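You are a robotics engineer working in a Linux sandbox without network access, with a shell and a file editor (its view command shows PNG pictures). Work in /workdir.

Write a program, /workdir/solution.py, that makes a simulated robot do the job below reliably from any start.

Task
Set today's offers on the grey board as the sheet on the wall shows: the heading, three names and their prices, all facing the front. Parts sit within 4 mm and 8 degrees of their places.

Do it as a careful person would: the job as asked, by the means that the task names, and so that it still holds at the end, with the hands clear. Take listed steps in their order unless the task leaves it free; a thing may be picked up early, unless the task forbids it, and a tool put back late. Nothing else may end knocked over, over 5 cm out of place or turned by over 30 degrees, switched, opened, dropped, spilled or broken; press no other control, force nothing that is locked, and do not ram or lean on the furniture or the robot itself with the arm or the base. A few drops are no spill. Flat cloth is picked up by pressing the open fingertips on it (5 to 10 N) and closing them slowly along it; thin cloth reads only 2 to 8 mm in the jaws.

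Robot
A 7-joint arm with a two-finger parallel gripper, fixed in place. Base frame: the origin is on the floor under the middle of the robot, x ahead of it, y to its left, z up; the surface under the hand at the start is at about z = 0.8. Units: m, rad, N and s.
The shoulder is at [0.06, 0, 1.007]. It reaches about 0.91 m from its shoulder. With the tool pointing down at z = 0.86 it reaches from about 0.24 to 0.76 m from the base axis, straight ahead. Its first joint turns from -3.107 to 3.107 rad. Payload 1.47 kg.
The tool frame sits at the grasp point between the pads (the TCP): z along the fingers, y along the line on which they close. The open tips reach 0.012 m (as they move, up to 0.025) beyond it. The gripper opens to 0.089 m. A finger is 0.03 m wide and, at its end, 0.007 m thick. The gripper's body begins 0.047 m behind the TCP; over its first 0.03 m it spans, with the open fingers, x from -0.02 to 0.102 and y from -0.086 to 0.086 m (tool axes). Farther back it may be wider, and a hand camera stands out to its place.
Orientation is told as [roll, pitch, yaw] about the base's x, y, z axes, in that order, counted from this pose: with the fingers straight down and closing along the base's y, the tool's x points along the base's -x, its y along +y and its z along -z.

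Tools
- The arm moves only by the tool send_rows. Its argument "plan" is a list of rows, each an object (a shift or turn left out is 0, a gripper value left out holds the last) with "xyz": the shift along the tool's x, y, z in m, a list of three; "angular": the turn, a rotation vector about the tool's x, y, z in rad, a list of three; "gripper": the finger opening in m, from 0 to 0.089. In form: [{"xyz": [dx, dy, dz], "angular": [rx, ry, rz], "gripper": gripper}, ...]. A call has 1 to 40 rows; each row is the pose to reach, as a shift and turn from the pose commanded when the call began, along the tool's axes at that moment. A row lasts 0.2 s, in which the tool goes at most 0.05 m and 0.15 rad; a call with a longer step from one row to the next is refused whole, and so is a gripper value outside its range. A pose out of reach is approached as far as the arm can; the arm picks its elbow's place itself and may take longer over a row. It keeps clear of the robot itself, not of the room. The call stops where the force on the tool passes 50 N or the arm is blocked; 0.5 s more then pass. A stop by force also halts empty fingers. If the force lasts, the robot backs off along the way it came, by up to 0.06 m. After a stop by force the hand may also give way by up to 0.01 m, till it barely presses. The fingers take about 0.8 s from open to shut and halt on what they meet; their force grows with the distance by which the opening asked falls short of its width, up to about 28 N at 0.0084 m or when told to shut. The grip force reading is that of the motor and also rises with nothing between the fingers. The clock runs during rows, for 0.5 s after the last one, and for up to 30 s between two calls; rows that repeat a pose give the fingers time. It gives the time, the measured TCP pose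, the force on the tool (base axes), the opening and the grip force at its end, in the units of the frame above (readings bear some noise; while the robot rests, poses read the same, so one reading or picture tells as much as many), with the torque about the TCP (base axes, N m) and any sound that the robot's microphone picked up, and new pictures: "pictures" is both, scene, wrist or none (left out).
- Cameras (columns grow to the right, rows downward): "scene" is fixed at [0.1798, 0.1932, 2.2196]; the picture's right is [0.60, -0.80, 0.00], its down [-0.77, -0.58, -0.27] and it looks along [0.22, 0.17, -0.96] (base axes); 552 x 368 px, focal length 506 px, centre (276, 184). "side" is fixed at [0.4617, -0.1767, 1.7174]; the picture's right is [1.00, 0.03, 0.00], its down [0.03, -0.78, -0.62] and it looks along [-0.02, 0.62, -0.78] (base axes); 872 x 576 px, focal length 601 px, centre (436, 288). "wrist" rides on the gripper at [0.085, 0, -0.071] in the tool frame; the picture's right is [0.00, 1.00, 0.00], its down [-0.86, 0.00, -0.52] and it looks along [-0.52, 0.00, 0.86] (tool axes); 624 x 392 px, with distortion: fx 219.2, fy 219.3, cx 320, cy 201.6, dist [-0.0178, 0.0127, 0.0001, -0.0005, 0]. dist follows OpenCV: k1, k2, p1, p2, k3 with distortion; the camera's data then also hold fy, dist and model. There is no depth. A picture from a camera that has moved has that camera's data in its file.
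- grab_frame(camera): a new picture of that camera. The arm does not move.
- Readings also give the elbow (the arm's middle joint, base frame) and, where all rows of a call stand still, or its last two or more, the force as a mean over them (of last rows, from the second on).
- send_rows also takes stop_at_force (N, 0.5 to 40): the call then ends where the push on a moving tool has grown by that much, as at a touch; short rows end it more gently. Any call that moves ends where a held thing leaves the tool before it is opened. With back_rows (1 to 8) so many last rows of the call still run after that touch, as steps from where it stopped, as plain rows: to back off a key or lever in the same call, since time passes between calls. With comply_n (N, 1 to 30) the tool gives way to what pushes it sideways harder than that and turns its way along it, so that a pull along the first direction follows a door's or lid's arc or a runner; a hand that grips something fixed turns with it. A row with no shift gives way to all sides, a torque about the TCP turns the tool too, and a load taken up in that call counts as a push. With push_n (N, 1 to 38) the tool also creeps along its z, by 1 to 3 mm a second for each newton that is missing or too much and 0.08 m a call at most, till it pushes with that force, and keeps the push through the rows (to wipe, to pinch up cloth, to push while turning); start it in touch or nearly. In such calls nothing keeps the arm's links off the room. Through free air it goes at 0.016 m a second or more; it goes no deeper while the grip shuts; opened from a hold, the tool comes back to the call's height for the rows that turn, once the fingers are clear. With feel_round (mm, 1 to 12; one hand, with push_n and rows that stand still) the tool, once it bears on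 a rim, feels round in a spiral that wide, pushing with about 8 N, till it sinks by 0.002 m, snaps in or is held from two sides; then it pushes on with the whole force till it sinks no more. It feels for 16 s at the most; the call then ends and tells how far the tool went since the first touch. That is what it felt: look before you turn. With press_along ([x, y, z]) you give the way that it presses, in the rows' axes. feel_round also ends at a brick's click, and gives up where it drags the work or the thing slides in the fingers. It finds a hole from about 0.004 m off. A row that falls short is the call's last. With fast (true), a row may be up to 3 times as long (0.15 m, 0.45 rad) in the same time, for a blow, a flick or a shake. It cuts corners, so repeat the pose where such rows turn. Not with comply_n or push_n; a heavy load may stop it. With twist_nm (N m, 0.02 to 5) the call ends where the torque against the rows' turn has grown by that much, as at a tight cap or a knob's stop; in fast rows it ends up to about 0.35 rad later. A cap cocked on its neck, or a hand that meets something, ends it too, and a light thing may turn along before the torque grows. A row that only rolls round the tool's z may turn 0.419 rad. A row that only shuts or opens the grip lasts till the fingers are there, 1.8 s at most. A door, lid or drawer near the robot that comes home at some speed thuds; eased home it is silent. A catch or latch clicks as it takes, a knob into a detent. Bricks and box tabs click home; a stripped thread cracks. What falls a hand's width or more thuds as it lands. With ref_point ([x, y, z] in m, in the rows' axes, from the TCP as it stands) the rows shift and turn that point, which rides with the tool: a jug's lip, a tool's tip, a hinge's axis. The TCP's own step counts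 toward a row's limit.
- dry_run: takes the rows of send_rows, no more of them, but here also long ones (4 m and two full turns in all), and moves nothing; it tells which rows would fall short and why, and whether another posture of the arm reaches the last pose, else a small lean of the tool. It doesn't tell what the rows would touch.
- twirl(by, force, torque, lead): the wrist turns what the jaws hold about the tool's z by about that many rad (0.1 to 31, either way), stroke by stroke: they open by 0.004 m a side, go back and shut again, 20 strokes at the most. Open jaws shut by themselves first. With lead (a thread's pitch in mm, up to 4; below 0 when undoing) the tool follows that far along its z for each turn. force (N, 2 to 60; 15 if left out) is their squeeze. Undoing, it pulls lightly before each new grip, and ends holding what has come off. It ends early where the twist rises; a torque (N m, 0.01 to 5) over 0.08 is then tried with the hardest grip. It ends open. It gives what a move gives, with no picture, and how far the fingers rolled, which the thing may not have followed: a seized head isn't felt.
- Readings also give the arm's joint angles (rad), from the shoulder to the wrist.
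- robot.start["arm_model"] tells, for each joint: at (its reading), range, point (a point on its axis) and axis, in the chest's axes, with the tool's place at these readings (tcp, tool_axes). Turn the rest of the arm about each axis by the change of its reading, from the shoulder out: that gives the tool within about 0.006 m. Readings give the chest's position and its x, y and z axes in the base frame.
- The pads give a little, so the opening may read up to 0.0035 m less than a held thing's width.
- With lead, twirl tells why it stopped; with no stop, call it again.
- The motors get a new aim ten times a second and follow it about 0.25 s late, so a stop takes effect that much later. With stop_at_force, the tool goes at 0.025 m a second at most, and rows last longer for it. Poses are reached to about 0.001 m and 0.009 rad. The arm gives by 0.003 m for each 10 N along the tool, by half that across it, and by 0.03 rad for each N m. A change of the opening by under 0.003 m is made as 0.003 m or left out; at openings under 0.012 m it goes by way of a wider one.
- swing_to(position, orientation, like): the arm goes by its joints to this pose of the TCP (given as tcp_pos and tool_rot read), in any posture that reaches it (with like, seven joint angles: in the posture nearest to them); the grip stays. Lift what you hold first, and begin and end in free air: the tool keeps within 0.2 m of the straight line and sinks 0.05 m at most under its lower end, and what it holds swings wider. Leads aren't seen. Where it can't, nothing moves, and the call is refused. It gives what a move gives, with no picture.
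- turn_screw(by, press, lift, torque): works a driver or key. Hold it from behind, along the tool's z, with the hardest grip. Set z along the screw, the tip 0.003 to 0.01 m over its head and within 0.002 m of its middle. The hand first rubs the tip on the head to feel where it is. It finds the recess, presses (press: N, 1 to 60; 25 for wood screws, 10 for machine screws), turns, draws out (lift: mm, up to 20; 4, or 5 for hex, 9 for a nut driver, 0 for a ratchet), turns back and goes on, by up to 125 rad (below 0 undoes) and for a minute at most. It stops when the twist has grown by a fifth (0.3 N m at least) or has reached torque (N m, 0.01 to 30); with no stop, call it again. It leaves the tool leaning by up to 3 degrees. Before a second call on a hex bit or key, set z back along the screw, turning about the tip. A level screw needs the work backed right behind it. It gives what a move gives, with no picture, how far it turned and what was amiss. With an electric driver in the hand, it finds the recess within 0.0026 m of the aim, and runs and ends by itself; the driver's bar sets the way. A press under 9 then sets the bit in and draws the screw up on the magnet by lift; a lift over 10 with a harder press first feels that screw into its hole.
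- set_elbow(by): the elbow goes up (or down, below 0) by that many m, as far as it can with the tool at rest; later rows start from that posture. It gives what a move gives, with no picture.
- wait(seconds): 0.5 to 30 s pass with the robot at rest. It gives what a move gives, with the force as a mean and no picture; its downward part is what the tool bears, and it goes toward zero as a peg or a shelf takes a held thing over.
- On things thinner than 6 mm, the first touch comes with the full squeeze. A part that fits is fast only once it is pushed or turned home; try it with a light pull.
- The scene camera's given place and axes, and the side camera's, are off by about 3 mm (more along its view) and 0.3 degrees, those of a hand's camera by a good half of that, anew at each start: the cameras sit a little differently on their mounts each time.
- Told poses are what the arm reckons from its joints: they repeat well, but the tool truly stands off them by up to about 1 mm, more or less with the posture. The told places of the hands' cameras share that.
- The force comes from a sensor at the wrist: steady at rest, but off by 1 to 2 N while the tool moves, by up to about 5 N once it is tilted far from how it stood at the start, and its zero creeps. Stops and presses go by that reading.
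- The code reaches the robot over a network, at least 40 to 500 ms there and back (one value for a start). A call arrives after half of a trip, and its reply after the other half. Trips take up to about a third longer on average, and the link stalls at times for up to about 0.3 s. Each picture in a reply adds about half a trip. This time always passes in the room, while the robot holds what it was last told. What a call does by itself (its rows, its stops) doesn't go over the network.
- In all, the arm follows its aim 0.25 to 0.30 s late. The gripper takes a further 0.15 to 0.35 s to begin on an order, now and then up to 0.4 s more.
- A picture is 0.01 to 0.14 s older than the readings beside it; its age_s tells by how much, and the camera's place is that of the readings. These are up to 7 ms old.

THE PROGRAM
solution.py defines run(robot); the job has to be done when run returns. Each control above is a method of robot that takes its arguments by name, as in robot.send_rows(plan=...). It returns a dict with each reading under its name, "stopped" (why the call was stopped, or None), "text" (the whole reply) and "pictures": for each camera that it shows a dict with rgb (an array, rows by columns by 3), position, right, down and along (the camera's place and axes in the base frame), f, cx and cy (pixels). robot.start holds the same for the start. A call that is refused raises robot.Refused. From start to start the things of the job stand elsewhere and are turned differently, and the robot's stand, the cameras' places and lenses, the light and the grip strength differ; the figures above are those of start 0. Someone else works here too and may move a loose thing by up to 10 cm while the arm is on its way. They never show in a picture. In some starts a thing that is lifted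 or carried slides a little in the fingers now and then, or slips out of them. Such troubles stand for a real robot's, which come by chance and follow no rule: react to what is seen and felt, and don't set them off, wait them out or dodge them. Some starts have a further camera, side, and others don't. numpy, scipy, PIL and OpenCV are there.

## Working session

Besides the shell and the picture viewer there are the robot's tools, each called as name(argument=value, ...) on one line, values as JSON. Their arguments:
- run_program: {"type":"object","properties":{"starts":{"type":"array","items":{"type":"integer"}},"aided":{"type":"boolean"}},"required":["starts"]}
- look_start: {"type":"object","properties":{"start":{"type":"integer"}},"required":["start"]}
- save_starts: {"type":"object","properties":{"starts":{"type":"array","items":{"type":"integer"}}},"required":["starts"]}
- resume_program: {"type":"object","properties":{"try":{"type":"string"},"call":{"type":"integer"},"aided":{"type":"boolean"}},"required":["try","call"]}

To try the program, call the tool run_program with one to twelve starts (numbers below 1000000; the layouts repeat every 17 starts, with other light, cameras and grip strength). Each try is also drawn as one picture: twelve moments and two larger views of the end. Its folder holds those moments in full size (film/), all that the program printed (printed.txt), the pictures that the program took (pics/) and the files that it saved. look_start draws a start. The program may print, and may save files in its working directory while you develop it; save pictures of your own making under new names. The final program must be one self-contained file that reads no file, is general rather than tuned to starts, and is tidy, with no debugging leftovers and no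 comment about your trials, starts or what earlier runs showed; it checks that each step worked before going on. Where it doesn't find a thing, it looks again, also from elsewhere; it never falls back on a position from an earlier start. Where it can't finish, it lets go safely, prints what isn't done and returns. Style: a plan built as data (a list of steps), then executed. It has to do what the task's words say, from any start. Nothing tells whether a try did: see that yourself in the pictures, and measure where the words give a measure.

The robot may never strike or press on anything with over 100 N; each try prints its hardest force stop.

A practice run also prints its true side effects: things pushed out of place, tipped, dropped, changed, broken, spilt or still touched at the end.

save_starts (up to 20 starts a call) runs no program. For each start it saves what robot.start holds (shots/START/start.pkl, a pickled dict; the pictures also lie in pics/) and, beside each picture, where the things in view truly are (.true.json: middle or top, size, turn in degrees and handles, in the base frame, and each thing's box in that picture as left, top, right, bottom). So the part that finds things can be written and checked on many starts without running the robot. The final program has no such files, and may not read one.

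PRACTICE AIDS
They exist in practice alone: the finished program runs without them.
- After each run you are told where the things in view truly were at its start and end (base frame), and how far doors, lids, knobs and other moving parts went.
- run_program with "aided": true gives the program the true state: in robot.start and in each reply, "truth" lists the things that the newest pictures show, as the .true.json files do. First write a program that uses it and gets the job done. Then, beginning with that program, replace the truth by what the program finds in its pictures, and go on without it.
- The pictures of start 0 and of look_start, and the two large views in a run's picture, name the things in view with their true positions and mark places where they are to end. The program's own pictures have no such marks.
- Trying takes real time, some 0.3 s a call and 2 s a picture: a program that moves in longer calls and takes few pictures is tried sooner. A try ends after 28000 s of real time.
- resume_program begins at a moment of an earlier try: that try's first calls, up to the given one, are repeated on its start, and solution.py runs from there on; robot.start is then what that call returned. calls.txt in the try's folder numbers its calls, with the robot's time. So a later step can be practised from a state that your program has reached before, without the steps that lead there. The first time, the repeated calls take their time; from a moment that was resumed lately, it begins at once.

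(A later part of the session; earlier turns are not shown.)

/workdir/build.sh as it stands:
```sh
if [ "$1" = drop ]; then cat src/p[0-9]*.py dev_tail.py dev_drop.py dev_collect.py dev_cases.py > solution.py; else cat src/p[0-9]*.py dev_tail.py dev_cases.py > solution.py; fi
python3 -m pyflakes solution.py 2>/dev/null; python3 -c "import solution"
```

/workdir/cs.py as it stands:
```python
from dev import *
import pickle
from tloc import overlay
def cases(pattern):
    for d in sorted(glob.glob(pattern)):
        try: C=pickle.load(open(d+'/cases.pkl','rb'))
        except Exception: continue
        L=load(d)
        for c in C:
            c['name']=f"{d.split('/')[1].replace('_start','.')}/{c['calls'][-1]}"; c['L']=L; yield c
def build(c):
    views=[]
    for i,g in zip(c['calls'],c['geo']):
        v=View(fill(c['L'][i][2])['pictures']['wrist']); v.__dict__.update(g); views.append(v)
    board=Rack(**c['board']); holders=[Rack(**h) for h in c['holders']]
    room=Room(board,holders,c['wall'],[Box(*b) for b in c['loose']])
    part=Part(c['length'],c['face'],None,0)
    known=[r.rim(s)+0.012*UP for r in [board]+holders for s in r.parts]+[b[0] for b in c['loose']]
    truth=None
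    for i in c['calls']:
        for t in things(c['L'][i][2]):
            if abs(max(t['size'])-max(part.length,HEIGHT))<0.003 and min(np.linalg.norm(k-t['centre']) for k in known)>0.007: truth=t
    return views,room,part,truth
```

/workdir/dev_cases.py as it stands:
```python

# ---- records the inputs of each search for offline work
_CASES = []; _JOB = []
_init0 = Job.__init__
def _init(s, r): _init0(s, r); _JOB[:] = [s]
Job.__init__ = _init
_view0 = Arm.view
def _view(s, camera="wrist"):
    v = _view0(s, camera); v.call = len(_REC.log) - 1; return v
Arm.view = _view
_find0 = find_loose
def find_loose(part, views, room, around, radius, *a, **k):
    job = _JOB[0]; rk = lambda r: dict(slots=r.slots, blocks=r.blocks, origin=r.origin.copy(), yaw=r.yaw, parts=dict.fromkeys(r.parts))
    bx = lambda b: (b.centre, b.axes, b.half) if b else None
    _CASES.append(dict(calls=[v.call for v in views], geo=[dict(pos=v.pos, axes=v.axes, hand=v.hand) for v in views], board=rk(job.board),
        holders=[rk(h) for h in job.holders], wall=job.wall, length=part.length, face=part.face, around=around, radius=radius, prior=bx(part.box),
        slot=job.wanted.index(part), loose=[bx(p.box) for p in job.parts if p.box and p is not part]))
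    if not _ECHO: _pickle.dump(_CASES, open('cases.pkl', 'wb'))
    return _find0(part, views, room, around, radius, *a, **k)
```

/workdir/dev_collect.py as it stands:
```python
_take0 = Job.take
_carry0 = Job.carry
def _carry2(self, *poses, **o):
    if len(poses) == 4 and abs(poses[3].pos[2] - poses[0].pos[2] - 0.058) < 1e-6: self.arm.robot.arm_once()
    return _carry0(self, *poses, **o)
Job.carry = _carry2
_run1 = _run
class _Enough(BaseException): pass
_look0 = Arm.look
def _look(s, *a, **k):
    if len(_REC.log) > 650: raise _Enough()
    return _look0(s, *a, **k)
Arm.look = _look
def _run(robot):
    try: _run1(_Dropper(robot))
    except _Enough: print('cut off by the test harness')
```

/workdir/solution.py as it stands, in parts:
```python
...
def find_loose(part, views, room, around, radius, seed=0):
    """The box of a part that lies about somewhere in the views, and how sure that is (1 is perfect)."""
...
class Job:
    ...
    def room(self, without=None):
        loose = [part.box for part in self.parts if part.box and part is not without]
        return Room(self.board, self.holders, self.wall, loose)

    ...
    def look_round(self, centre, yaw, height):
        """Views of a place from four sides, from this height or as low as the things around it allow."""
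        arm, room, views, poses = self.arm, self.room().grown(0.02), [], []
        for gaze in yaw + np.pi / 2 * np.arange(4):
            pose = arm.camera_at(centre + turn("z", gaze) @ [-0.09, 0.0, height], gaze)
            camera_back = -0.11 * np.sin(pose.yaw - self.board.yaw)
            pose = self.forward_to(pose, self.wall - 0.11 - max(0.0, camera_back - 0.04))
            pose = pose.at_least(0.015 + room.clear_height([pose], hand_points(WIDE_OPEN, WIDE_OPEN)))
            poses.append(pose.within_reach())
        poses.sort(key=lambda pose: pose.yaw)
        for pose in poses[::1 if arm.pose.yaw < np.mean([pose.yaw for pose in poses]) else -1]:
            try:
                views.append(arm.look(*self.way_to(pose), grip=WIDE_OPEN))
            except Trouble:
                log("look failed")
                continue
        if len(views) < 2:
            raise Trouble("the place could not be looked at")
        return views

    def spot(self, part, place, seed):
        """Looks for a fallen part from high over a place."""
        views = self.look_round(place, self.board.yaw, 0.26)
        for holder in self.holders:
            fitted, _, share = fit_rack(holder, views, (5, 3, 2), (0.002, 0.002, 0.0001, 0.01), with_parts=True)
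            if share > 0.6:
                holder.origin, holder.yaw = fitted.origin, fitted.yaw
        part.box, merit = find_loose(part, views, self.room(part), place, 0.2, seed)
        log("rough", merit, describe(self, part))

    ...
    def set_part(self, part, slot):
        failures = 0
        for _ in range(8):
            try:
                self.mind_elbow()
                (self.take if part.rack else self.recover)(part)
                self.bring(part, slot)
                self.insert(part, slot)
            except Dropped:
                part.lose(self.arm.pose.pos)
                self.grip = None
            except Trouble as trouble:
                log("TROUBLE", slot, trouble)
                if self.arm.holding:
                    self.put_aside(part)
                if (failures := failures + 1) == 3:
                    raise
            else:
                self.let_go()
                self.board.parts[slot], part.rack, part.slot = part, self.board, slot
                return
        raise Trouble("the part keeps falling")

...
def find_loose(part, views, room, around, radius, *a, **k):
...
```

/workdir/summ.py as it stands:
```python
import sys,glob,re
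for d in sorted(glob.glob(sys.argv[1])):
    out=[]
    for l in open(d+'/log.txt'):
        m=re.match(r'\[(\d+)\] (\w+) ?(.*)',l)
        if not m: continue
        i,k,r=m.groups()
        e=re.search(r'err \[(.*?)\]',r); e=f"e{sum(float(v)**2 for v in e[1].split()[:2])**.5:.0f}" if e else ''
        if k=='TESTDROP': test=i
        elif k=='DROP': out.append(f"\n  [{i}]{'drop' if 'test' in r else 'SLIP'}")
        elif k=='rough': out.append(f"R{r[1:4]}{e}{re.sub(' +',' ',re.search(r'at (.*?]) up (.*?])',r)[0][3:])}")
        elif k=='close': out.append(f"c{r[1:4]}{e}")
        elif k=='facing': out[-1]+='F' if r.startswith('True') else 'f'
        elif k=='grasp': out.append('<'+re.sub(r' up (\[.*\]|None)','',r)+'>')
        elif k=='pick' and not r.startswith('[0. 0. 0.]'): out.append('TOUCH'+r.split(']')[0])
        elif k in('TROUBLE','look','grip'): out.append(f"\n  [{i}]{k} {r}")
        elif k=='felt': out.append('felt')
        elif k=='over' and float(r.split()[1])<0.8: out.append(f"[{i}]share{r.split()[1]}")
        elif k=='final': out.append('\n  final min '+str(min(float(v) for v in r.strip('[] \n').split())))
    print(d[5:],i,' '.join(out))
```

```bash
cd /workdir && cat > mkfinal.py <<'EOF'
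import ast, glob, re, sys
text = "".join(open(f).read() for f in sorted(glob.glob('src/p[0-9]*.py')))
lines = text.split("\n"); kill = set()
for node in ast.walk(ast.parse(text)):
    if isinstance(node, ast.Expr) and isinstance(node.value, ast.Call) and getattr(node.value.func, 'id', '') == 'log':
        kill |= set(range(node.lineno - 1, node.end_lineno))
text = "\n".join(l for i, l in enumerate(lines) if i not in kill)
text = text.replace("part.box, merit = find_loose(part, views, self.room(part)", "part.box, _ = find_loose(part, views, self.room(part)")
text = text.replace("            except Trouble as trouble:\n                if self.arm.holding", "            except Trouble:\n                if self.arm.holding")
open(sys.argv[1] if len(sys.argv) > 1 else 'solution.py', 'w').write(text)
for i, l in enumerate(text.split("\n")):
    if len(l) > 120: print('long', i + 1, len(l))
EOF
python3 mkfinal.py && python3 -m pyflakes solution.py; python3 -c "import solution"; nproc; (time python3 tchain.py 'runs/013_start16' 130 137 147) 2>&1 | tail
```

```text
long 836 126
long 1021 121
long 1024 121
long 1109 121
2
013.16/130 [105 -11  65] up[ 0.5 -0.8  0.3]: | w48m4 r17 p-1 c0.0 >p30 y-270 c0.0 | w30m4 r0 p-37 c0.4 >p52 y-30 c0.0 | w8m4 r0 p0 c0.0 done 7s
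[   0 -160    4] up[0. 1. 0.]: | w48m4 r0 p-38 c0.0 >p53 y-30 c0.0 | w8m4 r0 p-45 c0.0 >p45 y0 c0.0 | w8m4 r0 p0 c0.0 done 3s
[   0 -160    4] up[0. 1. 0.]: | w48m4 r0 p45 c0.0 >p-45 y-120 c0.0 | w8m4 r0 p-45 c0.0 >p45 y0 c0.0 | w8m4 r0 p0 c0.0 done 3s
013.16/147 [  39 -185    4] up[ 0. -1.  0.]: | w30m4 r-0 p52 c0.0 >p-37 y-210 c0.0 | w8m4 r0 p0 c0.0 done 3s

real	0m30.872s
user	0m34.082s
sys	0m0.879s
python3.13: No module named pyflakes
```

```bash
cd /workdir && sh build.sh; ls runs | tail -3; ls runs/013_start9; cat runs/013_start9/printed.txt | tail -30 | cut -c1-220
```

```text
013_start4
013_start8
013_start9
calls.txt
cases.pkl
film
film.png
log.txt
pics
printed.txt
rec.pkl
solution.py
Not done: set digit 1 of price 1 (the fallen part lies where the fingers cannot get at it).
Not done: set digit 3 of price 1 (the fallen part lies where the fingers cannot get at it).
Not done: set digit 1 of price 1 anew (the fallen part lies where the fingers cannot get at it).
Not done: set digit 3 of price 1 anew (the fallen part lies where the fingers cannot get at it).
Not done: make the board agree with the sheet (not right: digit 1 of price 1, digit 3 of price 1).
real s 1295 cpu 170
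```

run_program(starts=[102,103,104,105,106,107,108,109,110,111,112,113])

```text
start 102: the program ran to its end; ended at 423 s after 168 calls; force stops 0; side effects: none; picture: runs/014_start102/film.png
truly, at the start (base frame, m): heading plate middle [0.335, 0.647, 0.83], turned -44.0 degrees; noodle name plate middle [0.263, 0.572, 0.83], turned -44.0 degrees; number seven tile middle [0.577, 0.256, 0.83], turned -44.0 degrees; number eight tile middle [0.532, 0.208, 0.83], turned -44.0 degrees; number zero tile middle [0.578, 0.164, 0.83], turned -44.0 degrees; salt name plate middle [0.19, 0.498, 0.83], turned -44.0 degrees; number eight tile middle [0.669, 0.259, 0.83], turned -44.0 degrees; number two tile middle [0.715, 0.215, 0.83], turned -44.0 degrees; number five tile middle [0.624, 0.12, 0.83], turned -44.0 degrees; vinegar name plate middle [0.299, 0.61, 0.83], turned -44.0 degrees; number seven tile middle [0.715, 0.307, 0.83], turned -44.0 degrees; number four tile middle [0.669, 0.351, 0.83], turned -44.0 degrees; number zero tile middle [0.623, 0.304, 0.83], turned -44.0 degrees; offers board middle [0.468, 0.398, 0.851], turned -45.0 degrees; number three tile middle [0.624, 0.212, 0.83], turned -44.0 degrees
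truly, at the end (base frame, m): heading plate middle [0.527, 0.456, 0.914], turned -45.0 degrees; noodle name plate middle [0.448, 0.457, 0.888], turned -45.0 degrees; number seven tile middle [0.426, 0.324, 0.836], turned -45.0 degrees; number eight tile middle [0.465, 0.363, 0.862], turned -45.0 degrees; number zero tile middle [0.476, 0.274, 0.836], turned -45.0 degrees; salt name plate middle [0.409, 0.418, 0.862], turned -45.0 degrees; number eight tile middle [0.528, 0.377, 0.888], turned -45.0 degrees; number two tile middle [0.49, 0.338, 0.862], turned -45.0 degrees; number five tile middle [0.514, 0.314, 0.862], turned -44.0 degrees; vinegar name plate middle [0.371, 0.379, 0.836], turned -45.0 degrees; number seven tile middle [0.504, 0.401, 0.888], turned -45.0 degrees; number four tile middle [0.45, 0.299, 0.836], turned -45.0 degrees; number zero tile middle [0.553, 0.352, 0.888], turned -45.0 degrees; offers board middle [0.468, 0.398, 0.851], turned -45.0 degrees; number three tile middle [0.624, 0.213, 0.83], turned -44.0 degrees; polenta name plate middle [0.228, 0.537, 0.83], turned -44.0 degrees
real s 490 cpu 15

start 103: the program ran to its end; ended at 438 s after 169 calls; force stops 0; side effects: none; picture: runs/014_start103/film.png
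truly, at the start (base frame, m): heading plate middle [0.353, 0.651, 0.83], turned -40.0 degrees; noodle name plate middle [0.285, 0.572, 0.83], turned -40.0 degrees; number seven tile middle [0.595, 0.225, 0.83], turned -42.0 degrees; number eight tile middle [0.551, 0.176, 0.83], turned -42.0 degrees; number zero tile middle [0.598, 0.133, 0.83], turned -42.0 degrees; salt name plate middle [0.218, 0.493, 0.83], turned -40.0 degrees; number eight tile middle [0.687, 0.231, 0.83], turned -42.0 degrees; number two tile middle [0.734, 0.188, 0.83], turned -42.0 degrees; number five tile middle [0.646, 0.09, 0.83], turned -42.0 degrees; vinegar name plate middle [0.319, 0.612, 0.83], turned -40.0 degrees; number seven tile middle [0.731, 0.28, 0.83], turned -42.0 degrees; number four tile middle [0.684, 0.323, 0.83], turned -42.0 degrees; number zero tile middle [0.64, 0.274, 0.83], turned -42.0 degrees; number three tile middle [0.643, 0.182, 0.83], turned -42.0 degrees; number one tile middle [0.69, 0.139, 0.83], turned -42.0 degrees; number tile holder middle [0.665, 0.206, 0.809], turned -42.0 degrees
truly, at the end (base frame, m): heading plate middle [0.562, 0.492, 0.914], turned -45.0 degrees; noodle name plate middle [0.484, 0.493, 0.888], turned -45.0 degrees; number seven tile middle [0.539, 0.437, 0.888], turned -45.0 degrees; number eight tile middle [0.564, 0.413, 0.888], turned -45.0 degrees; number zero tile middle [0.588, 0.388, 0.888], turned -45.0 degrees; salt name plate middle [0.444, 0.453, 0.862], turned -45.0 degrees; number eight tile middle [0.5, 0.398, 0.862], turned -45.0 degrees; number two tile middle [0.525, 0.373, 0.862], turned -45.0 degrees; number five tile middle [0.549, 0.348, 0.862], turned -45.0 degrees; vinegar name plate middle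 [0.406, 0.415, 0.836], turned -45.0 degrees; number seven tile middle [0.461, 0.359, 0.836], turned -45.0 degrees; number four tile middle [0.486, 0.335, 0.836], turned -45.0 degrees; number zero tile middle [0.51, 0.31, 0.836], turned -45.0 degrees; offers board middle [0.504, 0.433, 0.851], turned -45.0 degrees; polenta name plate middle [0.254, 0.534, 0.83], turned -41.0 degrees; number three tile middle [0.642, 0.181, 0.83], turned -42.0 degrees
real s 480 cpu 14

start 104: the program ran to its end; ended at 339 s after 139 calls; force stops 0; side effects: none; picture: runs/014_start104/film.png
truly, at the start (base frame, m): heading plate middle [0.392, 0.591, 0.83], turned -54.0 degrees; noodle name plate middle [0.308, 0.53, 0.83], turned -54.0 degrees; number seven tile middle [0.574, 0.162, 0.83], turned -47.0 degrees; number eight tile middle [0.526, 0.117, 0.83], turned -47.0 degrees; number zero tile middle [0.569, 0.07, 0.83], turned -47.0 degrees; salt name plate middle [0.224, 0.468, 0.83], turned -54.0 degrees; number eight tile middle [0.665, 0.161, 0.83], turned -47.0 degrees; number two tile middle [0.709, 0.115, 0.83], turned -47.0 degrees; number five tile middle [0.613, 0.024, 0.83], turned -47.0 degrees; vinegar name plate middle [0.35, 0.56, 0.83], turned -54.0 degrees; number seven tile middle [0.713, 0.206, 0.83], turned -47.0 degrees; number four tile middle [0.669, 0.253, 0.83], turned -47.0 degrees; number zero tile middle [0.622, 0.208, 0.83], turned -47.0 degrees; offers board middle [0.504, 0.362, 0.851], turned -45.0 degrees; number three tile middle [0.617, 0.116, 0.83], turned -47.0 degrees; number tile holder middle [0.641, 0.138, 0.809], turned -47.0 degrees
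truly, at the end (base frame, m): heading plate middle [0.562, 0.421, 0.914], turned -45.0 degrees; noodle name plate middle [0.484, 0.422, 0.888], turned -45.0 degrees; number seven tile middle [0.539, 0.366, 0.888], turned -45.0 degrees; number eight tile middle [0.564, 0.342, 0.888], turned -45.0 degrees; number zero tile middle [0.588, 0.317, 0.888], turned -45.0 degrees; salt name plate middle [0.445, 0.383, 0.862], turned -45.0 degrees; number eight tile middle [0.5, 0.327, 0.862], turned -45.0 degrees; number two tile middle [0.525, 0.302, 0.862], turned -45.0 degrees; number five tile middle [0.549, 0.278, 0.862], turned -45.0 degrees; vinegar name plate middle [0.406, 0.344, 0.836], turned -45.0 degrees; number seven tile middle [0.461, 0.288, 0.836], turned -45.0 degrees; number four tile middle [0.486, 0.264, 0.836], turned -45.0 degrees; number zero tile middle [0.51, 0.239, 0.836], turned -45.0 degrees; offers board middle [0.504, 0.362, 0.851], turned -45.0 degrees; number three tile middle [0.617, 0.116, 0.83], turned -47.0 degrees; polenta name plate middle [0.266, 0.499, 0.83], turned -54.0 degrees
real s 382 cpu 14

start 105: the program ran to its end; ended at 452 s after 161 calls; force stops 0; side effects: none; picture: runs/014_start105/film.png
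truly, at the start (base frame, m): heading plate middle [0.347, 0.524, 0.83], turned -46.0 degrees; noodle name plate middle [0.272, 0.452, 0.83], turned -46.0 degrees; number seven tile middle [0.591, 0.09, 0.83], turned -49.0 degrees; number eight tile middle [0.541, 0.047, 0.83], turned -49.0 degrees; number zero tile middle [0.583, -0.002, 0.83], turned -49.0 degrees; salt name plate middle [0.197, 0.38, 0.83], turned -46.0 degrees; number eight tile middle [0.683, 0.084, 0.83], turned -49.0 degrees; number two tile middle [0.725, 0.036, 0.83], turned -49.0 degrees; number five tile middle [0.625, -0.05, 0.83], turned -49.0 degrees; vinegar name plate middle [0.309, 0.488, 0.83], turned -46.0 degrees; number seven tile middle [0.733, 0.127, 0.83], turned -49.0 degrees; number four tile middle [0.692, 0.176, 0.83], turned -49.0 degrees; number zero tile middle [0.641, 0.133, 0.83], turned -49.0 degrees; polenta name plate middle [0.234, 0.416, 0.83], turned -46.0 degrees; name plate holder middle [0.272, 0.452, 0.809], turned -46.0 degrees
truly, at the end (base frame, m): heading plate middle [0.527, 0.315, 0.914], turned -45.0 degrees; noodle name plate middle [0.449, 0.316, 0.888], turned -45.0 degrees; number seven tile middle [0.426, 0.182, 0.836], turned -45.0 degrees; number eight tile middle [0.465, 0.221, 0.862], turned -45.0 degrees; number zero tile middle [0.553, 0.211, 0.888], turned -45.0 degrees; salt name plate middle [0.409, 0.277, 0.862], turned -45.0 degrees; number eight tile middle [0.528, 0.236, 0.888], turned -45.0 degrees; number two tile middle [0.489, 0.197, 0.862], turned -45.0 degrees; number five tile middle [0.515, 0.172, 0.862], turned -45.0 degrees; vinegar name plate middle [0.371, 0.238, 0.836], turned -45.0 degrees; number seven tile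 middle [0.503, 0.261, 0.888], turned -45.0 degrees; number four tile middle [0.451, 0.157, 0.836], turned -45.0 degrees; number zero tile middle [0.475, 0.133, 0.836], turned -45.0 degrees; offers board middle [0.468, 0.256, 0.851], turned -45.0 degrees; number three tile middle [0.633, 0.041, 0.83], turned -49.0 degrees; polenta name plate middle [0.234, 0.416, 0.83], turned -46.0 degrees
real s 521 cpu 28

start 106: the program ran to its end; ended at 391 s after 152 calls; force stops 0; side effects: none; picture: runs/014_start106/film.png
truly, at the start (base frame, m): heading plate middle [0.454, 0.54, 0.83], turned -42.0 degrees; noodle name plate middle [0.385, 0.463, 0.83], turned -42.0 degrees; number seven tile middle [0.672, 0.121, 0.83], turned -55.0 degrees; number eight tile middle [0.617, 0.084, 0.83], turned -55.0 degrees; number zero tile middle [0.653, 0.031, 0.83], turned -55.0 degrees; salt name plate middle [0.315, 0.385, 0.83], turned -42.0 degrees; number eight tile middle [0.762, 0.106, 0.83], turned -55.0 degrees; number two tile middle [0.799, 0.053, 0.83], turned -55.0 degrees; number five tile middle [0.69, -0.022, 0.83], turned -55.0 degrees; vinegar name plate middle [0.419, 0.502, 0.83], turned -42.0 degrees; number seven tile middle [0.817, 0.143, 0.83], turned -55.0 degrees; number four tile middle [0.78, 0.196, 0.83], turned -55.0 degrees; number zero tile middle [0.726, 0.159, 0.83], turned -55.0 degrees; polenta name plate middle [0.35, 0.424, 0.83], turned -42.0 degrees; offers board middle [0.575, 0.292, 0.851], turned -45.0 degrees; name plate holder middle [0.385, 0.463, 0.809], turned -42.0 degrees
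truly, at the end (base frame, m): heading plate middle [0.633, 0.35, 0.914], turned -45.0 degrees; noodle name plate middle [0.554, 0.351, 0.888], turned -45.0 degrees; number seven tile middle [0.531, 0.218, 0.836], turned -45.0 degrees; number eight tile middle [0.634, 0.27, 0.888], turned -45.0 degrees; number zero tile middle [0.58, 0.168, 0.836], turned -45.0 degrees; salt name plate middle [0.516, 0.312, 0.862], turned -45.0 degrees; number eight tile middle [0.57, 0.257, 0.862], turned -45.0 degrees; number two tile middle [0.595, 0.232, 0.862], turned -45.0 degrees; number five tile middle [0.62, 0.207, 0.862], turned -45.0 degrees; vinegar name plate middle [0.476, 0.274, 0.836], turned -45.0 degrees; number seven tile middle [0.609, 0.295, 0.888], turned -45.0 degrees; number four tile middle [0.556, 0.192, 0.836], turned -45.0 degrees; number zero tile middle [0.659, 0.245, 0.888], turned -45.0 degrees; offers board middle [0.574, 0.291, 0.851], turned -45.0 degrees; number three tile middle [0.707, 0.069, 0.83], turned -55.0 degrees; polenta name plate middle [0.35, 0.424, 0.83], turned -42.0 degrees
real s 451 cpu 14

start 107: the program ran to its end; ended at 695 s after 239 calls; force stops 0; side effects: none; picture: runs/014_start107/film.png
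truly, at the start (base frame, m): heading plate middle [0.365, 0.553, 0.83], turned -46.0 degrees; noodle name plate middle [0.29, 0.481, 0.83], turned -46.0 degrees; number seven tile middle [0.581, 0.111, 0.83], turned -47.0 degrees; number eight tile middle [0.533, 0.066, 0.83], turned -47.0 degrees; number zero tile middle [0.577, 0.019, 0.83], turned -47.0 degrees; salt name plate middle [0.216, 0.408, 0.83], turned -46.0 degrees; number eight tile middle [0.673, 0.109, 0.83], turned -47.0 degrees; number two tile middle [0.717, 0.062, 0.83], turned -47.0 degrees; number five tile middle [0.621, -0.028, 0.83], turned -47.0 degrees; vinegar name plate middle [0.328, 0.517, 0.83], turned -46.0 degrees; number seven tile middle [0.722, 0.154, 0.83], turned -47.0 degrees; number four tile middle [0.678, 0.201, 0.83], turned -47.0 degrees; number zero tile middle [0.63, 0.156, 0.83], turned -47.0 degrees; offers board middle [0.468, 0.256, 0.851], turned -45.0 degrees; polenta name plate middle [0.253, 0.444, 0.83], turned -46.0 degrees; name plate holder middle [0.29, 0.481, 0.809], turned -46.0 degrees
truly, at the end (base frame, m): heading plate middle [0.527, 0.315, 0.914], turned -45.0 degrees; noodle name plate middle [0.448, 0.315, 0.888], turned -45.0 degrees; number seven tile middle [0.426, 0.182, 0.836], turned -45.0 degrees; number eight tile middle [0.528, 0.235, 0.888], turned -45.0 degrees; number zero tile middle [0.475, 0.133, 0.836], turned -45.0 degrees; salt name plate middle [0.409, 0.276, 0.862], turned -45.0 degrees; number eight tile middle [0.464, 0.221, 0.862], turned -45.0 degrees; number two tile middle [0.49, 0.196, 0.862], turned -45.0 degrees; number five tile middle [0.514, 0.172, 0.862], turned -45.0 degrees; vinegar name plate middle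 [0.37, 0.237, 0.836], turned -45.0 degrees; number seven tile middle [0.504, 0.26, 0.888], turned -45.0 degrees; number four tile middle [0.45, 0.158, 0.836], turned -45.0 degrees; number zero tile middle [0.553, 0.211, 0.888], turned -45.0 degrees; offers board middle [0.468, 0.256, 0.851], turned -45.0 degrees; number three tile middle [0.625, 0.064, 0.83], turned -47.0 degrees; number tile holder middle [0.649, 0.087, 0.809], turned -47.0 degrees
real s 852 cpu 59

start 108: the program ran to its end; ended at 340 s after 142 calls; force stops 0; side effects: none; picture: runs/014_start108/film.png
truly, at the start (base frame, m): heading plate middle [0.317, 0.529, 0.83], turned -46.0 degrees; noodle name plate middle [0.242, 0.457, 0.83], turned -46.0 degrees; number seven tile middle [0.537, 0.105, 0.83], turned -49.0 degrees; number eight tile middle [0.487, 0.062, 0.83], turned -49.0 degrees; number zero tile middle [0.529, 0.013, 0.83], turned -49.0 degrees; salt name plate middle [0.166, 0.386, 0.83], turned -46.0 degrees; number eight tile middle [0.629, 0.1, 0.83], turned -49.0 degrees; number two tile middle [0.671, 0.052, 0.83], turned -49.0 degrees; number five tile middle [0.571, -0.035, 0.83], turned -49.0 degrees; vinegar name plate middle [0.279, 0.493, 0.83], turned -46.0 degrees; number seven tile middle [0.679, 0.143, 0.83], turned -49.0 degrees; number four tile middle [0.637, 0.192, 0.83], turned -49.0 degrees; number zero tile middle [0.587, 0.148, 0.83], turned -49.0 degrees; offers board middle [0.433, 0.292, 0.851], turned -45.0 degrees; number three tile middle [0.579, 0.057, 0.83], turned -49.0 degrees; polenta name plate middle [0.204, 0.422, 0.83], turned -46.0 degrees
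truly, at the end (base frame, m): heading plate middle [0.491, 0.35, 0.914], turned -45.0 degrees; noodle name plate middle [0.413, 0.351, 0.888], turned -45.0 degrees; number seven tile middle [0.468, 0.296, 0.888], turned -45.0 degrees; number eight tile middle [0.492, 0.271, 0.888], turned -45.0 degrees; number zero tile middle [0.44, 0.168, 0.836], turned -45.0 degrees; salt name plate middle [0.374, 0.312, 0.862], turned -45.0 degrees; number eight tile middle [0.429, 0.257, 0.862], turned -45.0 degrees; number two tile middle [0.454, 0.232, 0.862], turned -45.0 degrees; number five tile middle [0.479, 0.208, 0.862], turned -45.0 degrees; vinegar name plate middle [0.335, 0.273, 0.836], turned -45.0 degrees; number seven tile middle [0.39, 0.218, 0.836], turned -45.0 degrees; number four tile middle [0.415, 0.193, 0.836], turned -45.0 degrees; number zero tile middle [0.518, 0.247, 0.888], turned -45.0 degrees; offers board middle [0.433, 0.292, 0.851], turned -45.0 degrees; polenta name plate middle [0.204, 0.422, 0.83], turned -46.0 degrees; number three tile middle [0.579, 0.057, 0.83], turned -49.0 degrees
real s 396 cpu 14

start 109: the program ran to its end; ended at 858 s after 258 calls; force stops 0; side effects: none; picture: runs/014_start109/film.png
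truly, at the start (base frame, m): heading plate middle [0.278, 0.685, 0.83], turned -42.0 degrees; noodle name plate middle [0.208, 0.607, 0.83], turned -42.0 degrees; number seven tile middle [0.488, 0.21, 0.83], turned -52.0 degrees; number eight tile middle [0.436, 0.169, 0.83], turned -52.0 degrees; number zero tile middle [0.475, 0.119, 0.83], turned -52.0 degrees; salt name plate middle [0.139, 0.53, 0.83], turned -42.0 degrees; number eight tile middle [0.579, 0.201, 0.83], turned -52.0 degrees; number two tile middle [0.619, 0.151, 0.83], turned -52.0 degrees; number five tile middle [0.515, 0.069, 0.83], turned -52.0 degrees; vinegar name plate middle [0.243, 0.646, 0.83], turned -42.0 degrees; number seven tile middle [0.631, 0.242, 0.83], turned -52.0 degrees; number four tile middle [0.591, 0.292, 0.83], turned -52.0 degrees; number zero tile middle [0.539, 0.251, 0.83], turned -52.0 degrees; polenta name plate middle [0.174, 0.569, 0.83], turned -42.0 degrees; name plate holder middle [0.208, 0.607, 0.809], turned -42.0 degrees
truly, at the end (base frame, m): heading plate middle [0.456, 0.456, 0.914], turned -45.0 degrees; noodle name plate middle [0.195, 0.59, 0.822], turned -42.0 degrees; number seven tile middle [0.355, 0.324, 0.836], turned -45.0 degrees; number eight tile middle [0.394, 0.363, 0.862], turned -45.0 degrees; number zero tile middle [0.404, 0.275, 0.836], turned -45.0 degrees; salt name plate middle [0.339, 0.418, 0.862], turned -45.0 degrees; number eight tile middle [0.457, 0.377, 0.888], turned -45.0 degrees; number two tile middle [0.418, 0.338, 0.862], turned -45.0 degrees; number five tile middle [0.444, 0.314, 0.862], turned -45.0 degrees; vinegar name plate middle [0.3, 0.379, 0.836], turned -45.0 degrees; number seven tile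 middle [0.433, 0.402, 0.888], turned -45.0 degrees; number four tile middle [0.38, 0.299, 0.836], turned -45.0 degrees; number zero tile middle [0.483, 0.352, 0.888], turned -45.0 degrees; offers board middle [0.398, 0.398, 0.851], turned -45.0 degrees; number three tile middle [0.527, 0.16, 0.83], turned -52.0 degrees; polenta name plate middle [0.174, 0.57, 0.83], turned -42.0 degrees
Not done: set name 1 (the fallen part lies where the fingers cannot get at it).
Not done: set name 1 anew (the fallen part lies where the fingers cannot get at it).
Not done: make the board agree with the sheet (not right: name 1).
real s 973 cpu 135

start 110: the program ran to its end; ended at 392 s after 166 calls; force stops 0; side effects: none; picture: runs/014_start110/film.png
truly, at the start (base frame, m): heading plate middle [0.358, 0.633, 0.83], turned -55.0 degrees; noodle name plate middle [0.274, 0.573, 0.83], turned -55.0 degrees; number seven tile middle [0.577, 0.22, 0.83], turned -38.0 degrees; number eight tile middle [0.536, 0.168, 0.83], turned -38.0 degrees; number zero tile middle [0.587, 0.129, 0.83], turned -38.0 degrees; salt name plate middle [0.189, 0.512, 0.83], turned -55.0 degrees; number eight tile middle [0.668, 0.233, 0.83], turned -38.0 degrees; number two tile middle [0.718, 0.194, 0.83], turned -38.0 degrees; number five tile middle [0.637, 0.09, 0.83], turned -38.0 degrees; vinegar name plate middle [0.316, 0.603, 0.83], turned -55.0 degrees; number seven tile middle [0.708, 0.285, 0.83], turned -38.0 degrees; number four tile middle [0.658, 0.325, 0.83], turned -38.0 degrees; number zero tile middle [0.617, 0.272, 0.83], turned -38.0 degrees; number three tile middle [0.627, 0.181, 0.83], turned -38.0 degrees; number one tile middle [0.678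, 0.142, 0.83], turned -38.0 degrees; number tile holder middle [0.647, 0.207, 0.809], turned -38.0 degrees
truly, at the end (base frame, m): heading plate middle [0.527, 0.456, 0.914], turned -45.0 degrees; noodle name plate middle [0.449, 0.457, 0.888], turned -45.0 degrees; number seven tile middle [0.503, 0.402, 0.888], turned -45.0 degrees; number eight tile middle [0.465, 0.363, 0.862], turned -45.0 degrees; number zero tile middle [0.553, 0.353, 0.888], turned -45.0 degrees; salt name plate middle [0.409, 0.418, 0.862], turned -45.0 degrees; number eight tile middle [0.529, 0.377, 0.888], turned -45.0 degrees; number two tile middle [0.49, 0.338, 0.862], turned -45.0 degrees; number five tile middle [0.514, 0.314, 0.862], turned -45.0 degrees; vinegar name plate middle [0.371, 0.379, 0.836], turned -45.0 degrees; number seven tile middle [0.426, 0.324, 0.836], turned -45.0 degrees; number four tile middle [0.45, 0.3, 0.836], turned -44.0 degrees; number zero tile middle [0.475, 0.275, 0.836], turned -45.0 degrees; offers board middle [0.468, 0.398, 0.851], turned -45.0 degrees; polenta name plate middle [0.233, 0.544, 0.83], turned -54.0 degrees; number three tile middle [0.628, 0.182, 0.83], turned -37.0 degrees
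real s 447 cpu 15

start 111: the program ran to its end; ended at 466 s after 171 calls; force stops 0; side effects: none; picture: runs/014_start111/film.png
truly, at the start (base frame, m): heading plate middle [0.449, 0.574, 0.83], turned -49.0 degrees; noodle name plate middle [0.37, 0.506, 0.83], turned -49.0 degrees; number seven tile middle [0.66, 0.163, 0.83], turned -46.0 degrees; number eight tile middle [0.613, 0.117, 0.83], turned -46.0 degrees; number zero tile middle [0.657, 0.071, 0.83], turned -46.0 degrees; salt name plate middle [0.291, 0.439, 0.83], turned -49.0 degrees; number eight tile middle [0.752, 0.163, 0.83], turned -46.0 degrees; number two tile middle [0.797, 0.117, 0.83], turned -46.0 degrees; number five tile middle [0.702, 0.025, 0.83], turned -46.0 degrees; vinegar name plate middle [0.409, 0.54, 0.83], turned -49.0 degrees; number seven tile middle [0.8, 0.209, 0.83], turned -46.0 degrees; number four tile middle [0.755, 0.255, 0.83], turned -46.0 degrees; number zero tile middle [0.708, 0.209, 0.83], turned -46.0 degrees
truly, at the end (base frame, m): heading plate middle [0.633, 0.421, 0.914], turned -45.0 degrees; noodle name plate middle [0.554, 0.422, 0.888], turned -45.0 degrees; number seven tile middle [0.609, 0.366, 0.888], turned -45.0 degrees; number eight tile middle [0.634, 0.342, 0.888], turned -45.0 degrees; number zero tile middle [0.581, 0.24, 0.836], turned -45.0 degrees; salt name plate middle [0.515, 0.383, 0.862], turned -45.0 degrees; number eight tile middle [0.571, 0.328, 0.862], turned -45.0 degrees; number two tile middle [0.595, 0.303, 0.862], turned -45.0 degrees; number five tile middle [0.62, 0.278, 0.862], turned -44.0 degrees; vinegar name plate middle [0.477, 0.344, 0.836], turned -45.0 degrees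; number seven tile middle [0.532, 0.288, 0.836], turned -45.0 degrees; number four tile middle [0.557, 0.264, 0.836], turned -45.0 degrees; number zero tile middle [0.659, 0.316, 0.888], turned -45.0 degrees; offers board middle [0.575, 0.362, 0.851], turned -45.0 degrees; polenta name plate middle [0.33, 0.472, 0.83], turned -49.0 degrees; number three tile middle [0.704, 0.117, 0.83], turned -45.0 degrees
real s 529 cpu 29

start 112: the program ran to its end; ended at 432 s after 165 calls; force stops 0; side effects: none; picture: runs/014_start112/film.png
truly, at the start (base frame, m): heading plate middle [0.419, 0.621, 0.83], turned -42.0 degrees; noodle name plate middle [0.35, 0.544, 0.83], turned -42.0 degrees; number seven tile middle [0.612, 0.211, 0.83], turned -46.0 degrees; number eight tile middle [0.565, 0.165, 0.83], turned -46.0 degrees; number zero tile middle [0.609, 0.119, 0.83], turned -46.0 degrees; salt name plate middle [0.28, 0.466, 0.83], turned -42.0 degrees; number eight tile middle [0.704, 0.211, 0.83], turned -46.0 degrees; number two tile middle [0.749, 0.166, 0.83], turned -46.0 degrees; number five tile middle [0.654, 0.074, 0.83], turned -46.0 degrees; vinegar name plate middle [0.384, 0.583, 0.83], turned -42.0 degrees; number seven tile middle [0.751, 0.257, 0.83], turned -46.0 degrees; number four tile middle [0.707, 0.303, 0.83], turned -46.0 degrees; number zero tile middle [0.659, 0.257, 0.83], turned -46.0 degrees; polenta name plate middle [0.315, 0.505, 0.83], turned -42.0 degrees; offers board middle [0.504, 0.362, 0.851], turned -45.0 degrees; name plate holder middle [0.35, 0.544, 0.809], turned -42.0 degrees
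truly, at the end (base frame, m): heading plate middle [0.562, 0.421, 0.914], turned -45.0 degrees; noodle name plate middle [0.484, 0.421, 0.888], turned -45.0 degrees; number seven tile middle [0.461, 0.289, 0.836], turned -45.0 degrees; number eight tile middle [0.5, 0.327, 0.862], turned -45.0 degrees; number zero tile middle [0.51, 0.24, 0.836], turned -45.0 degrees; salt name plate middle [0.445, 0.383, 0.862], turned -45.0 degrees; number eight tile middle [0.564, 0.342, 0.888], turned -45.0 degrees; number two tile middle [0.525, 0.302, 0.862], turned -45.0 degrees; number five tile middle [0.549, 0.278, 0.862], turned -45.0 degrees; vinegar name plate middle [0.406, 0.344, 0.836], turned -45.0 degrees; number seven tile middle [0.539, 0.366, 0.888], turned -45.0 degrees; number four tile middle [0.486, 0.264, 0.836], turned -45.0 degrees; number zero tile middle [0.589, 0.317, 0.888], turned -45.0 degrees; offers board middle [0.504, 0.362, 0.851], turned -45.0 degrees; polenta name plate middle [0.317, 0.506, 0.83], turned -42.0 degrees; number three tile middle [0.657, 0.167, 0.83], turned -46.0 degrees
real s 481 cpu 15

start 113: the program ran to its end; ended at 426 s after 175 calls; force stops 0; side effects: none; picture: runs/014_start113/film.png
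truly, at the start (base frame, m): heading plate middle [0.373, 0.633, 0.83], turned -50.0 degrees; noodle name plate middle [0.293, 0.566, 0.83], turned -50.0 degrees; number seven tile middle [0.606, 0.26, 0.83], turned -48.0 degrees; number eight tile middle [0.556, 0.217, 0.83], turned -48.0 degrees; number zero tile middle [0.599, 0.169, 0.83], turned -48.0 degrees; salt name plate middle [0.213, 0.5, 0.83], turned -50.0 degrees; number eight tile middle [0.698, 0.257, 0.83], turned -48.0 degrees; number two tile middle [0.74, 0.209, 0.83], turned -48.0 degrees; number five tile middle [0.642, 0.121, 0.83], turned -48.0 degrees; vinegar name plate middle [0.333, 0.6, 0.83], turned -50.0 degrees; number seven tile middle [0.747, 0.3, 0.83], turned -48.0 degrees; number four tile middle [0.704, 0.348, 0.83], turned -48.0 degrees; number zero tile middle [0.655, 0.304, 0.83], turned -48.0 degrees; polenta name plate middle [0.253, 0.533, 0.83], turned -50.0 degrees; name plate holder middle [0.293, 0.566, 0.809], turned -50.0 degrees
truly, at the end (base frame, m): heading plate middle [0.527, 0.457, 0.914], turned -45.0 degrees; noodle name plate middle [0.449, 0.457, 0.888], turned -45.0 degrees; number seven tile middle [0.426, 0.324, 0.836], turned -45.0 degrees; number eight tile middle [0.465, 0.363, 0.862], turned -45.0 degrees; number zero tile middle [0.553, 0.353, 0.888], turned -45.0 degrees; salt name plate middle [0.41, 0.418, 0.862], turned -45.0 degrees; number eight tile middle [0.528, 0.377, 0.888], turned -45.0 degrees; number two tile middle [0.489, 0.338, 0.862], turned -45.0 degrees; number five tile middle [0.514, 0.314, 0.862], turned -45.0 degrees; vinegar name plate middle [0.371, 0.379, 0.836], turned -45.0 degrees; number seven tile middle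 [0.503, 0.402, 0.888], turned -45.0 degrees; number four tile middle [0.451, 0.299, 0.836], turned -45.0 degrees; number zero tile middle [0.476, 0.274, 0.836], turned -45.0 degrees; offers board middle [0.468, 0.398, 0.851], turned -45.0 degrees; polenta name plate middle [0.253, 0.534, 0.83], turned -50.0 degrees; number three tile middle [0.648, 0.213, 0.83], turned -49.0 degrees
real s 503 cpu 15
```

```bash
cd /workdir && python3 summ.py 'runs/014_*'; grep -v "over\|hover\|depth" runs/014_start109/log.txt | cut -c1-170 | sed -n 8,60p
```

```text
014_start102 166 felt felt 
  final min 0.906
014_start103 167 felt 
  final min 0.964
014_start104 137 
  final min 0.946
014_start105 159 
  [38]SLIP R.29[-280 -105 30] up [-0. -0. 1.] c.39F <w8 m4 r-0 p-0> felt felt felt felt 
  final min 0.932
014_start106 150 felt 
  final min 0.934
014_start107 237 felt felt felt felt 
  [78]TROUBLE 3 the part does not go into its slot c.55F <w8 m4 r0 p-0> 
  [121]SLIP R.61[158 34 33] up [ 1. -0. -0.] c.56F <w8 m4 r0 p-38 >p53> c.30F <w8 m4 r-0 p-0> felt felt 
  final min 0.948
014_start108 140 felt 
  final min 0.956
014_start109 257 
  [27]SLIP R.26[-287 85 39] up [ 0.03 -0.01 1. ] c.44F <w8 m4 r0 p-0> 
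  [50]SLIP R.53[-279 -41 22] up [-0. 1. -0.] c.52f 
  [59]TROUBLE 1 the fallen part lies where the fingers cannot get at it c.53f 
  [64]TROUBLE 1 the fallen part lies where the fingers cannot get at it c.49f 
  [69]TROUBLE 1 the fallen part lies where the fingers cannot get at it 
  [148]SLIP R.41[ 54 -130 5] up [0.13 0.99 0.03] c.37f <w30 m4 r-0 p7 >p7> c.33f <w30 m4 r0 p-38 >p53> c.30F <w8 m4 r-0 p-0> felt 
  final min -0.592 c.54 c.55f 
  [241]TROUBLE 1 the fallen part lies where the fingers cannot get at it c.52f 
  [246]TROUBLE 1 the fallen part lies where the fingers cannot get at it c.54f 
  [251]TROUBLE 1 the fallen part lies where the fingers cannot get at it 
  final min -0.562
014_start110 164 felt 
  final min 0.894
014_start111 169 
  [32]SLIP R.41[-247 -42 30] up [-0. 0. 1.] c.45F <w8 m4 r0 p-0> 
  final min 0.945
014_start112 163 
  final min 0.951
014_start113 174 felt felt felt felt 
  final min 0.939
[20] slid [ -0. -34.   0.] None
[27] DROP 0.000 stopped in row 4: the held thing left the tool; the commanded pose is now the measured one [-0.228  0.079  0.171]
[32] rough 0.268 at [-287   85   39] up [ 0.03 -0.01  1.  ]
[36] close 0.441 at [-289   86   30] up [0. 0. 1.]
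[36] facing True at [-289   86   30] up [0. 0. 1.]
[37] grasp w8 m4 r0 p-0 up None
[39] pick [0. 0. 0.] [-0.2, 0.8, 0.6]
[40] closed 8.200 [0.0, 0.6, 0.2]
[50] DROP 0.002 None [-0.282 -0.018  0.12 ]
[55] rough 0.537 at [-279  -41   22] up [-0.  1. -0.]
[59] close 0.521 at [-280  -42   22] up [0. 1. 0.]
[59] facing False at [-280  -42   22] up [0. 1. 0.]
[59] TROUBLE 1 the fallen part lies where the fingers cannot get at it
[64] close 0.534 at [-279  -41   22] up [0. 1. 0.]
[64] facing False at [-279  -41   22] up [0. 1. 0.]
[64] TROUBLE 1 the fallen part lies where the fingers cannot get at it
[69] close 0.495 at [-279  -41   22] up [-0.  1.  0.]
[69] facing False at [-279  -41   22] up [-0.  1.  0.]
[69] TROUBLE 1 the fallen part lies where the fingers cannot get at it
[148] DROP 0.000 stopped in row 6: the held thing left the tool; the commanded pose is now the measured one [ 0.022 -0.082  0.129]
[153] rough 0.418 at [  54 -130    5] up [0.13 0.99 0.03]
[157] close 0.370 at [  55 -130    4] up [ 0.  1. -0.]
[157] facing False at [  55 -130    4] up [-0.  1.  0.]
[158] grasp w30 m4 r-0 p7 up [0. 1. 0.] >p7
[160] pick [0. 0. 0.] [0.3, 0.3, 0.3]
[161] closed 29.900 [0.2, 0.7, 1.3]
[164] put [ 0.174 -0.127  0.29 ] [-0.3, 0.1, 0.3] 29.900
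[171] close 0.333 at [   1 -166    4] up [-0.  1. -0.]
[171] facing False at [   1 -166    4] up [-0.  1. -0.]
[175] grasp w30 m4 r0 p-38 up [0. 0. 1.] >p53
[177] pick [0. 0. 0.] [-0.3, 1.0, 0.1]
[178] closed 29.900 [-0.1, 0.8, 0.7]
[181] put [-0.614  0.504  2.133] [0.6, -0.3, -0.1] 29.900
[188] close 0.306 at [   1 -165   24] up [ 0. -0.  1.]
[188] facing True at [   1 -165   24] up [ 0. -0.  1.]
[189] grasp w8 m4 r-0 p-0 up None
[191] pick [0. 0. 0.] [0.0, 0.4, 0.1]
[192] closed 8.200 [0.0, 0.3, 0.0]
[218] felt 12.633 [-0.1, 0.4, 0.3]
[225] slid [0. 0. 0.] None
[232] final [ 0.959 -0.592  0.962  0.915  0.99   0.961  0.968  0.964  0.969  0.978  0.987  0.978  0.957]
[237] close 0.543 at [-280   -8   22] up [-0.  1. -0.]
[241] close 0.552 at [-279   -8   22] up [-0.  1.  0.]
[241] facing False at [-279   -8   22] up [-0.  1.  0.]
[241] TROUBLE 1 the fallen part lies where the fingers cannot get at it
[246] close 0.529 at [-280   -7   22] up [-0.  1. -0.]
[246] facing False at [-280   -7   22] up [0. 1. 0.]
[246] TROUBLE 1 the fallen part lies where the fingers cannot get at it
[251] close 0.549 at [-280   -8   22] up [ 0.  1. -0.]
[251] facing False at [-280   -8   22] up [-0.  1.  0.]
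[251] TROUBLE 1 the fallen part lies where the fingers cannot get at it
[257] final [ 0.972 -0.562  0.949  0.923  0.985  0.974  0.967  0.968  0.967  0.976  0.983  0.978  0.954]
```

View /workdir/runs/014_start109/film.png

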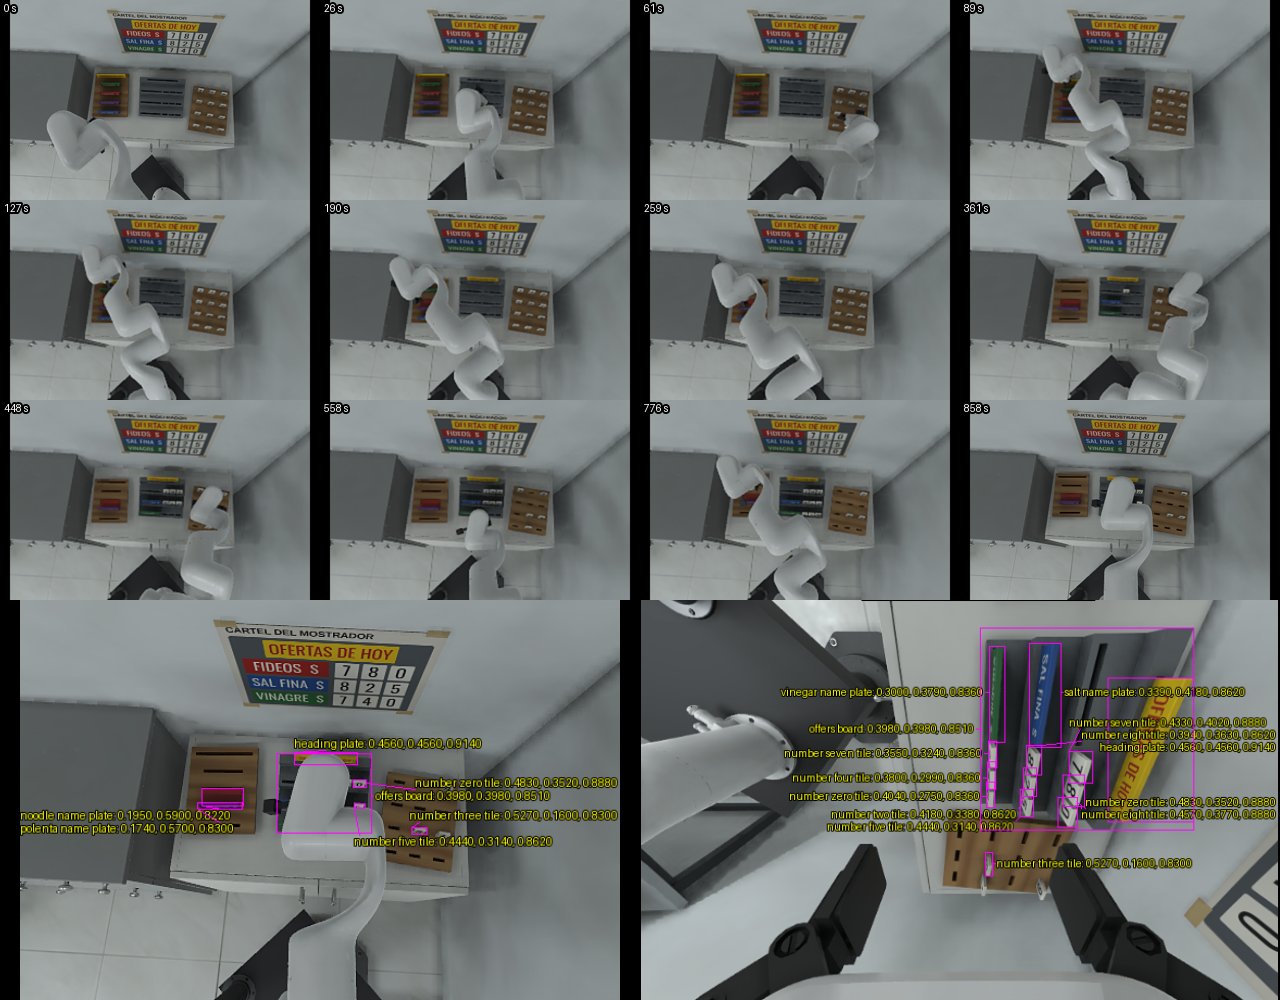

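```bash
cd /workdir && sed -n 1,200p runs/014_start107/log.txt | cut -c1-150 | awk -F'[][]' '$2>=58 && $2<=98'; echo; grep -h -B3 felt runs/014_start1{05,13}/log.txt | cut -c1-130 | head -50
```

```text
[58] depth 2 -16.288 [2.1, 1.5, -0.9]
[59] felt -9.896 [-1.5, 0.9, 6.9]
[62] over 3 0.983 [ 0.253  0.092 -0.004] grip [ 8.533 -0.051 -2.75 ] [ 6.408  0.002 -0.547]
[63] depth -15.589 [1.0, -0.6, -1.2]
[64] depth 2 -15.275 [0.5, -0.1, -0.3]
[65] felt -8.542 [4.5, -2.2, 7.5]
[68] over 3 0.860 [ 0.901 -0.196 -0.007] grip [ 9.034 -0.356 -5.967] [12.662 -0.071 -0.207]
[69] depth -19.182 [0.9, -1.1, -0.2]
[70] depth 2 -10.137 [2.0, -1.8, 0.5]
[71] felt -0.846 [0.4, -0.5, 0.4]
[74] over 3 0.948 [ 0.557 -0.106  0.004] grip [ 9.9   -0.203 -5.983] [12.481  0.006  0.721]
[75] depth -18.686 [0.0, -0.5, -1.0]
[76] depth 2 -10.314 [2.1, -2.1, 0.9]
[77] felt -1.056 [0.7, 0.1, -0.4]
[78] TROUBLE 3 the part does not go into its slot
[87] close 0.556 at [   2 -166   24] up [-0. -0.  1.]
[87] facing True at [   2 -166   24] up [-0. -0.  1.]
[89] grasp w8 m4 r0 p-0 up None
[91] pick [0. 0. 0.] [0.0, 0.2, -0.4]
[92] closed 7.900 [0.1, 0.3, -0.4]
[95] over 3 1.000 [-0.001 -0.385 -0.04 ] grip [ 1.067 -0.703  0.111] [-0.057  0.04   0.069]
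[96] depth 12.044 [0.1, -0.9, 3.1]

[83] over 5 0.995 [ 0.1   -0.068 -0.021] grip [0.167 0.157 0.15 ] [ 0.095 -0.001 -0.101]
[84] depth 2.036 [-0.5, -0.8, 0.1]
[85] depth 2 1.836 [-0.2, -0.8, 0.4]
[86] felt 12.534 [0.0, -1.4, 0.8]
--
[112] over 8 0.956 [ 0.166 -0.12   0.003] grip [0.467 0.349 0.1  ] [ 0.086 -0.003  0.074]
[113] depth 1.787 [-0.8, -0.9, 0.0]
[114] depth 2 2.386 [-0.1, -0.7, 0.0]
[115] felt 12.679 [0.1, -1.0, 1.1]
--
[141] over 11 0.897 [ 0.278 -0.4   -0.004] grip [ 0.167  0.304 -0.167] [ 0.172 -0.003 -0.079]
[142] depth 1.948 [-0.3, -1.3, 0.2]
[143] depth 2 2.051 [-0.3, -1.2, 0.4]
[144] felt 13.053 [-0.1, -1.2, 0.8]
--
[152] over 12 1.000 [-0.413  0.065  0.02 ] grip [-0.667  0.268 -0.267] [ 0.086 -0.002 -0.117]
[153] depth 1.953 [-0.1, -1.4, -0.2]
[154] depth 2 1.553 [-0.2, -1.1, 0.2]
[155] felt 12.450 [0.1, -1.4, 0.7]
--
[109] over 8 0.993 [0.181 0.274 0.019] grip [ 0.067  0.077 -0.117] [ 0.057 -0.001  0.084]
[110] depth 1.837 [-0.4, -0.3, -0.2]
[111] depth 2 1.937 [-0.2, -0.3, 0.1]
[112] felt 12.136 [-0.2, 0.1, 0.6]
--
[129] over 10 1.000 [ 0.629  0.218 -0.009] grip [-0.5    0.207 -1.317] [-0.172 -0.002  0.185]
[130] depth 0.531 [0.0, -0.2, 0.3]
[131] depth 2 0.631 [0.1, -0.2, 0.3]
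[132] felt 11.232 [0.3, -0.1, 0.2]
--
[140] over 11 1.000 [ 0.352  0.474 -0.003] grip [-0.067  0.238  0.05 ] [ 0.172 -0.002  0.19 ]
[141] depth 1.570 [-0.1, 0.1, 0.4]
[142] depth 2 2.571 [-0.4, 0.4, -0.2]
[143] felt 12.958 [0.5, 0.5, -0.1]
--
[151] over 12 0.981 [-0.213  1.234  0.018] grip [-0.833  0.049 -0.467] [-0.067 -0.    -0.13 ]
[152] depth 1.783 [0.1, 0.0, 0.5]
[153] depth 2 1.783 [-0.2, -0.3, 0.6]
[154] felt 12.584 [-0.1, 0.3, 0.3]
```

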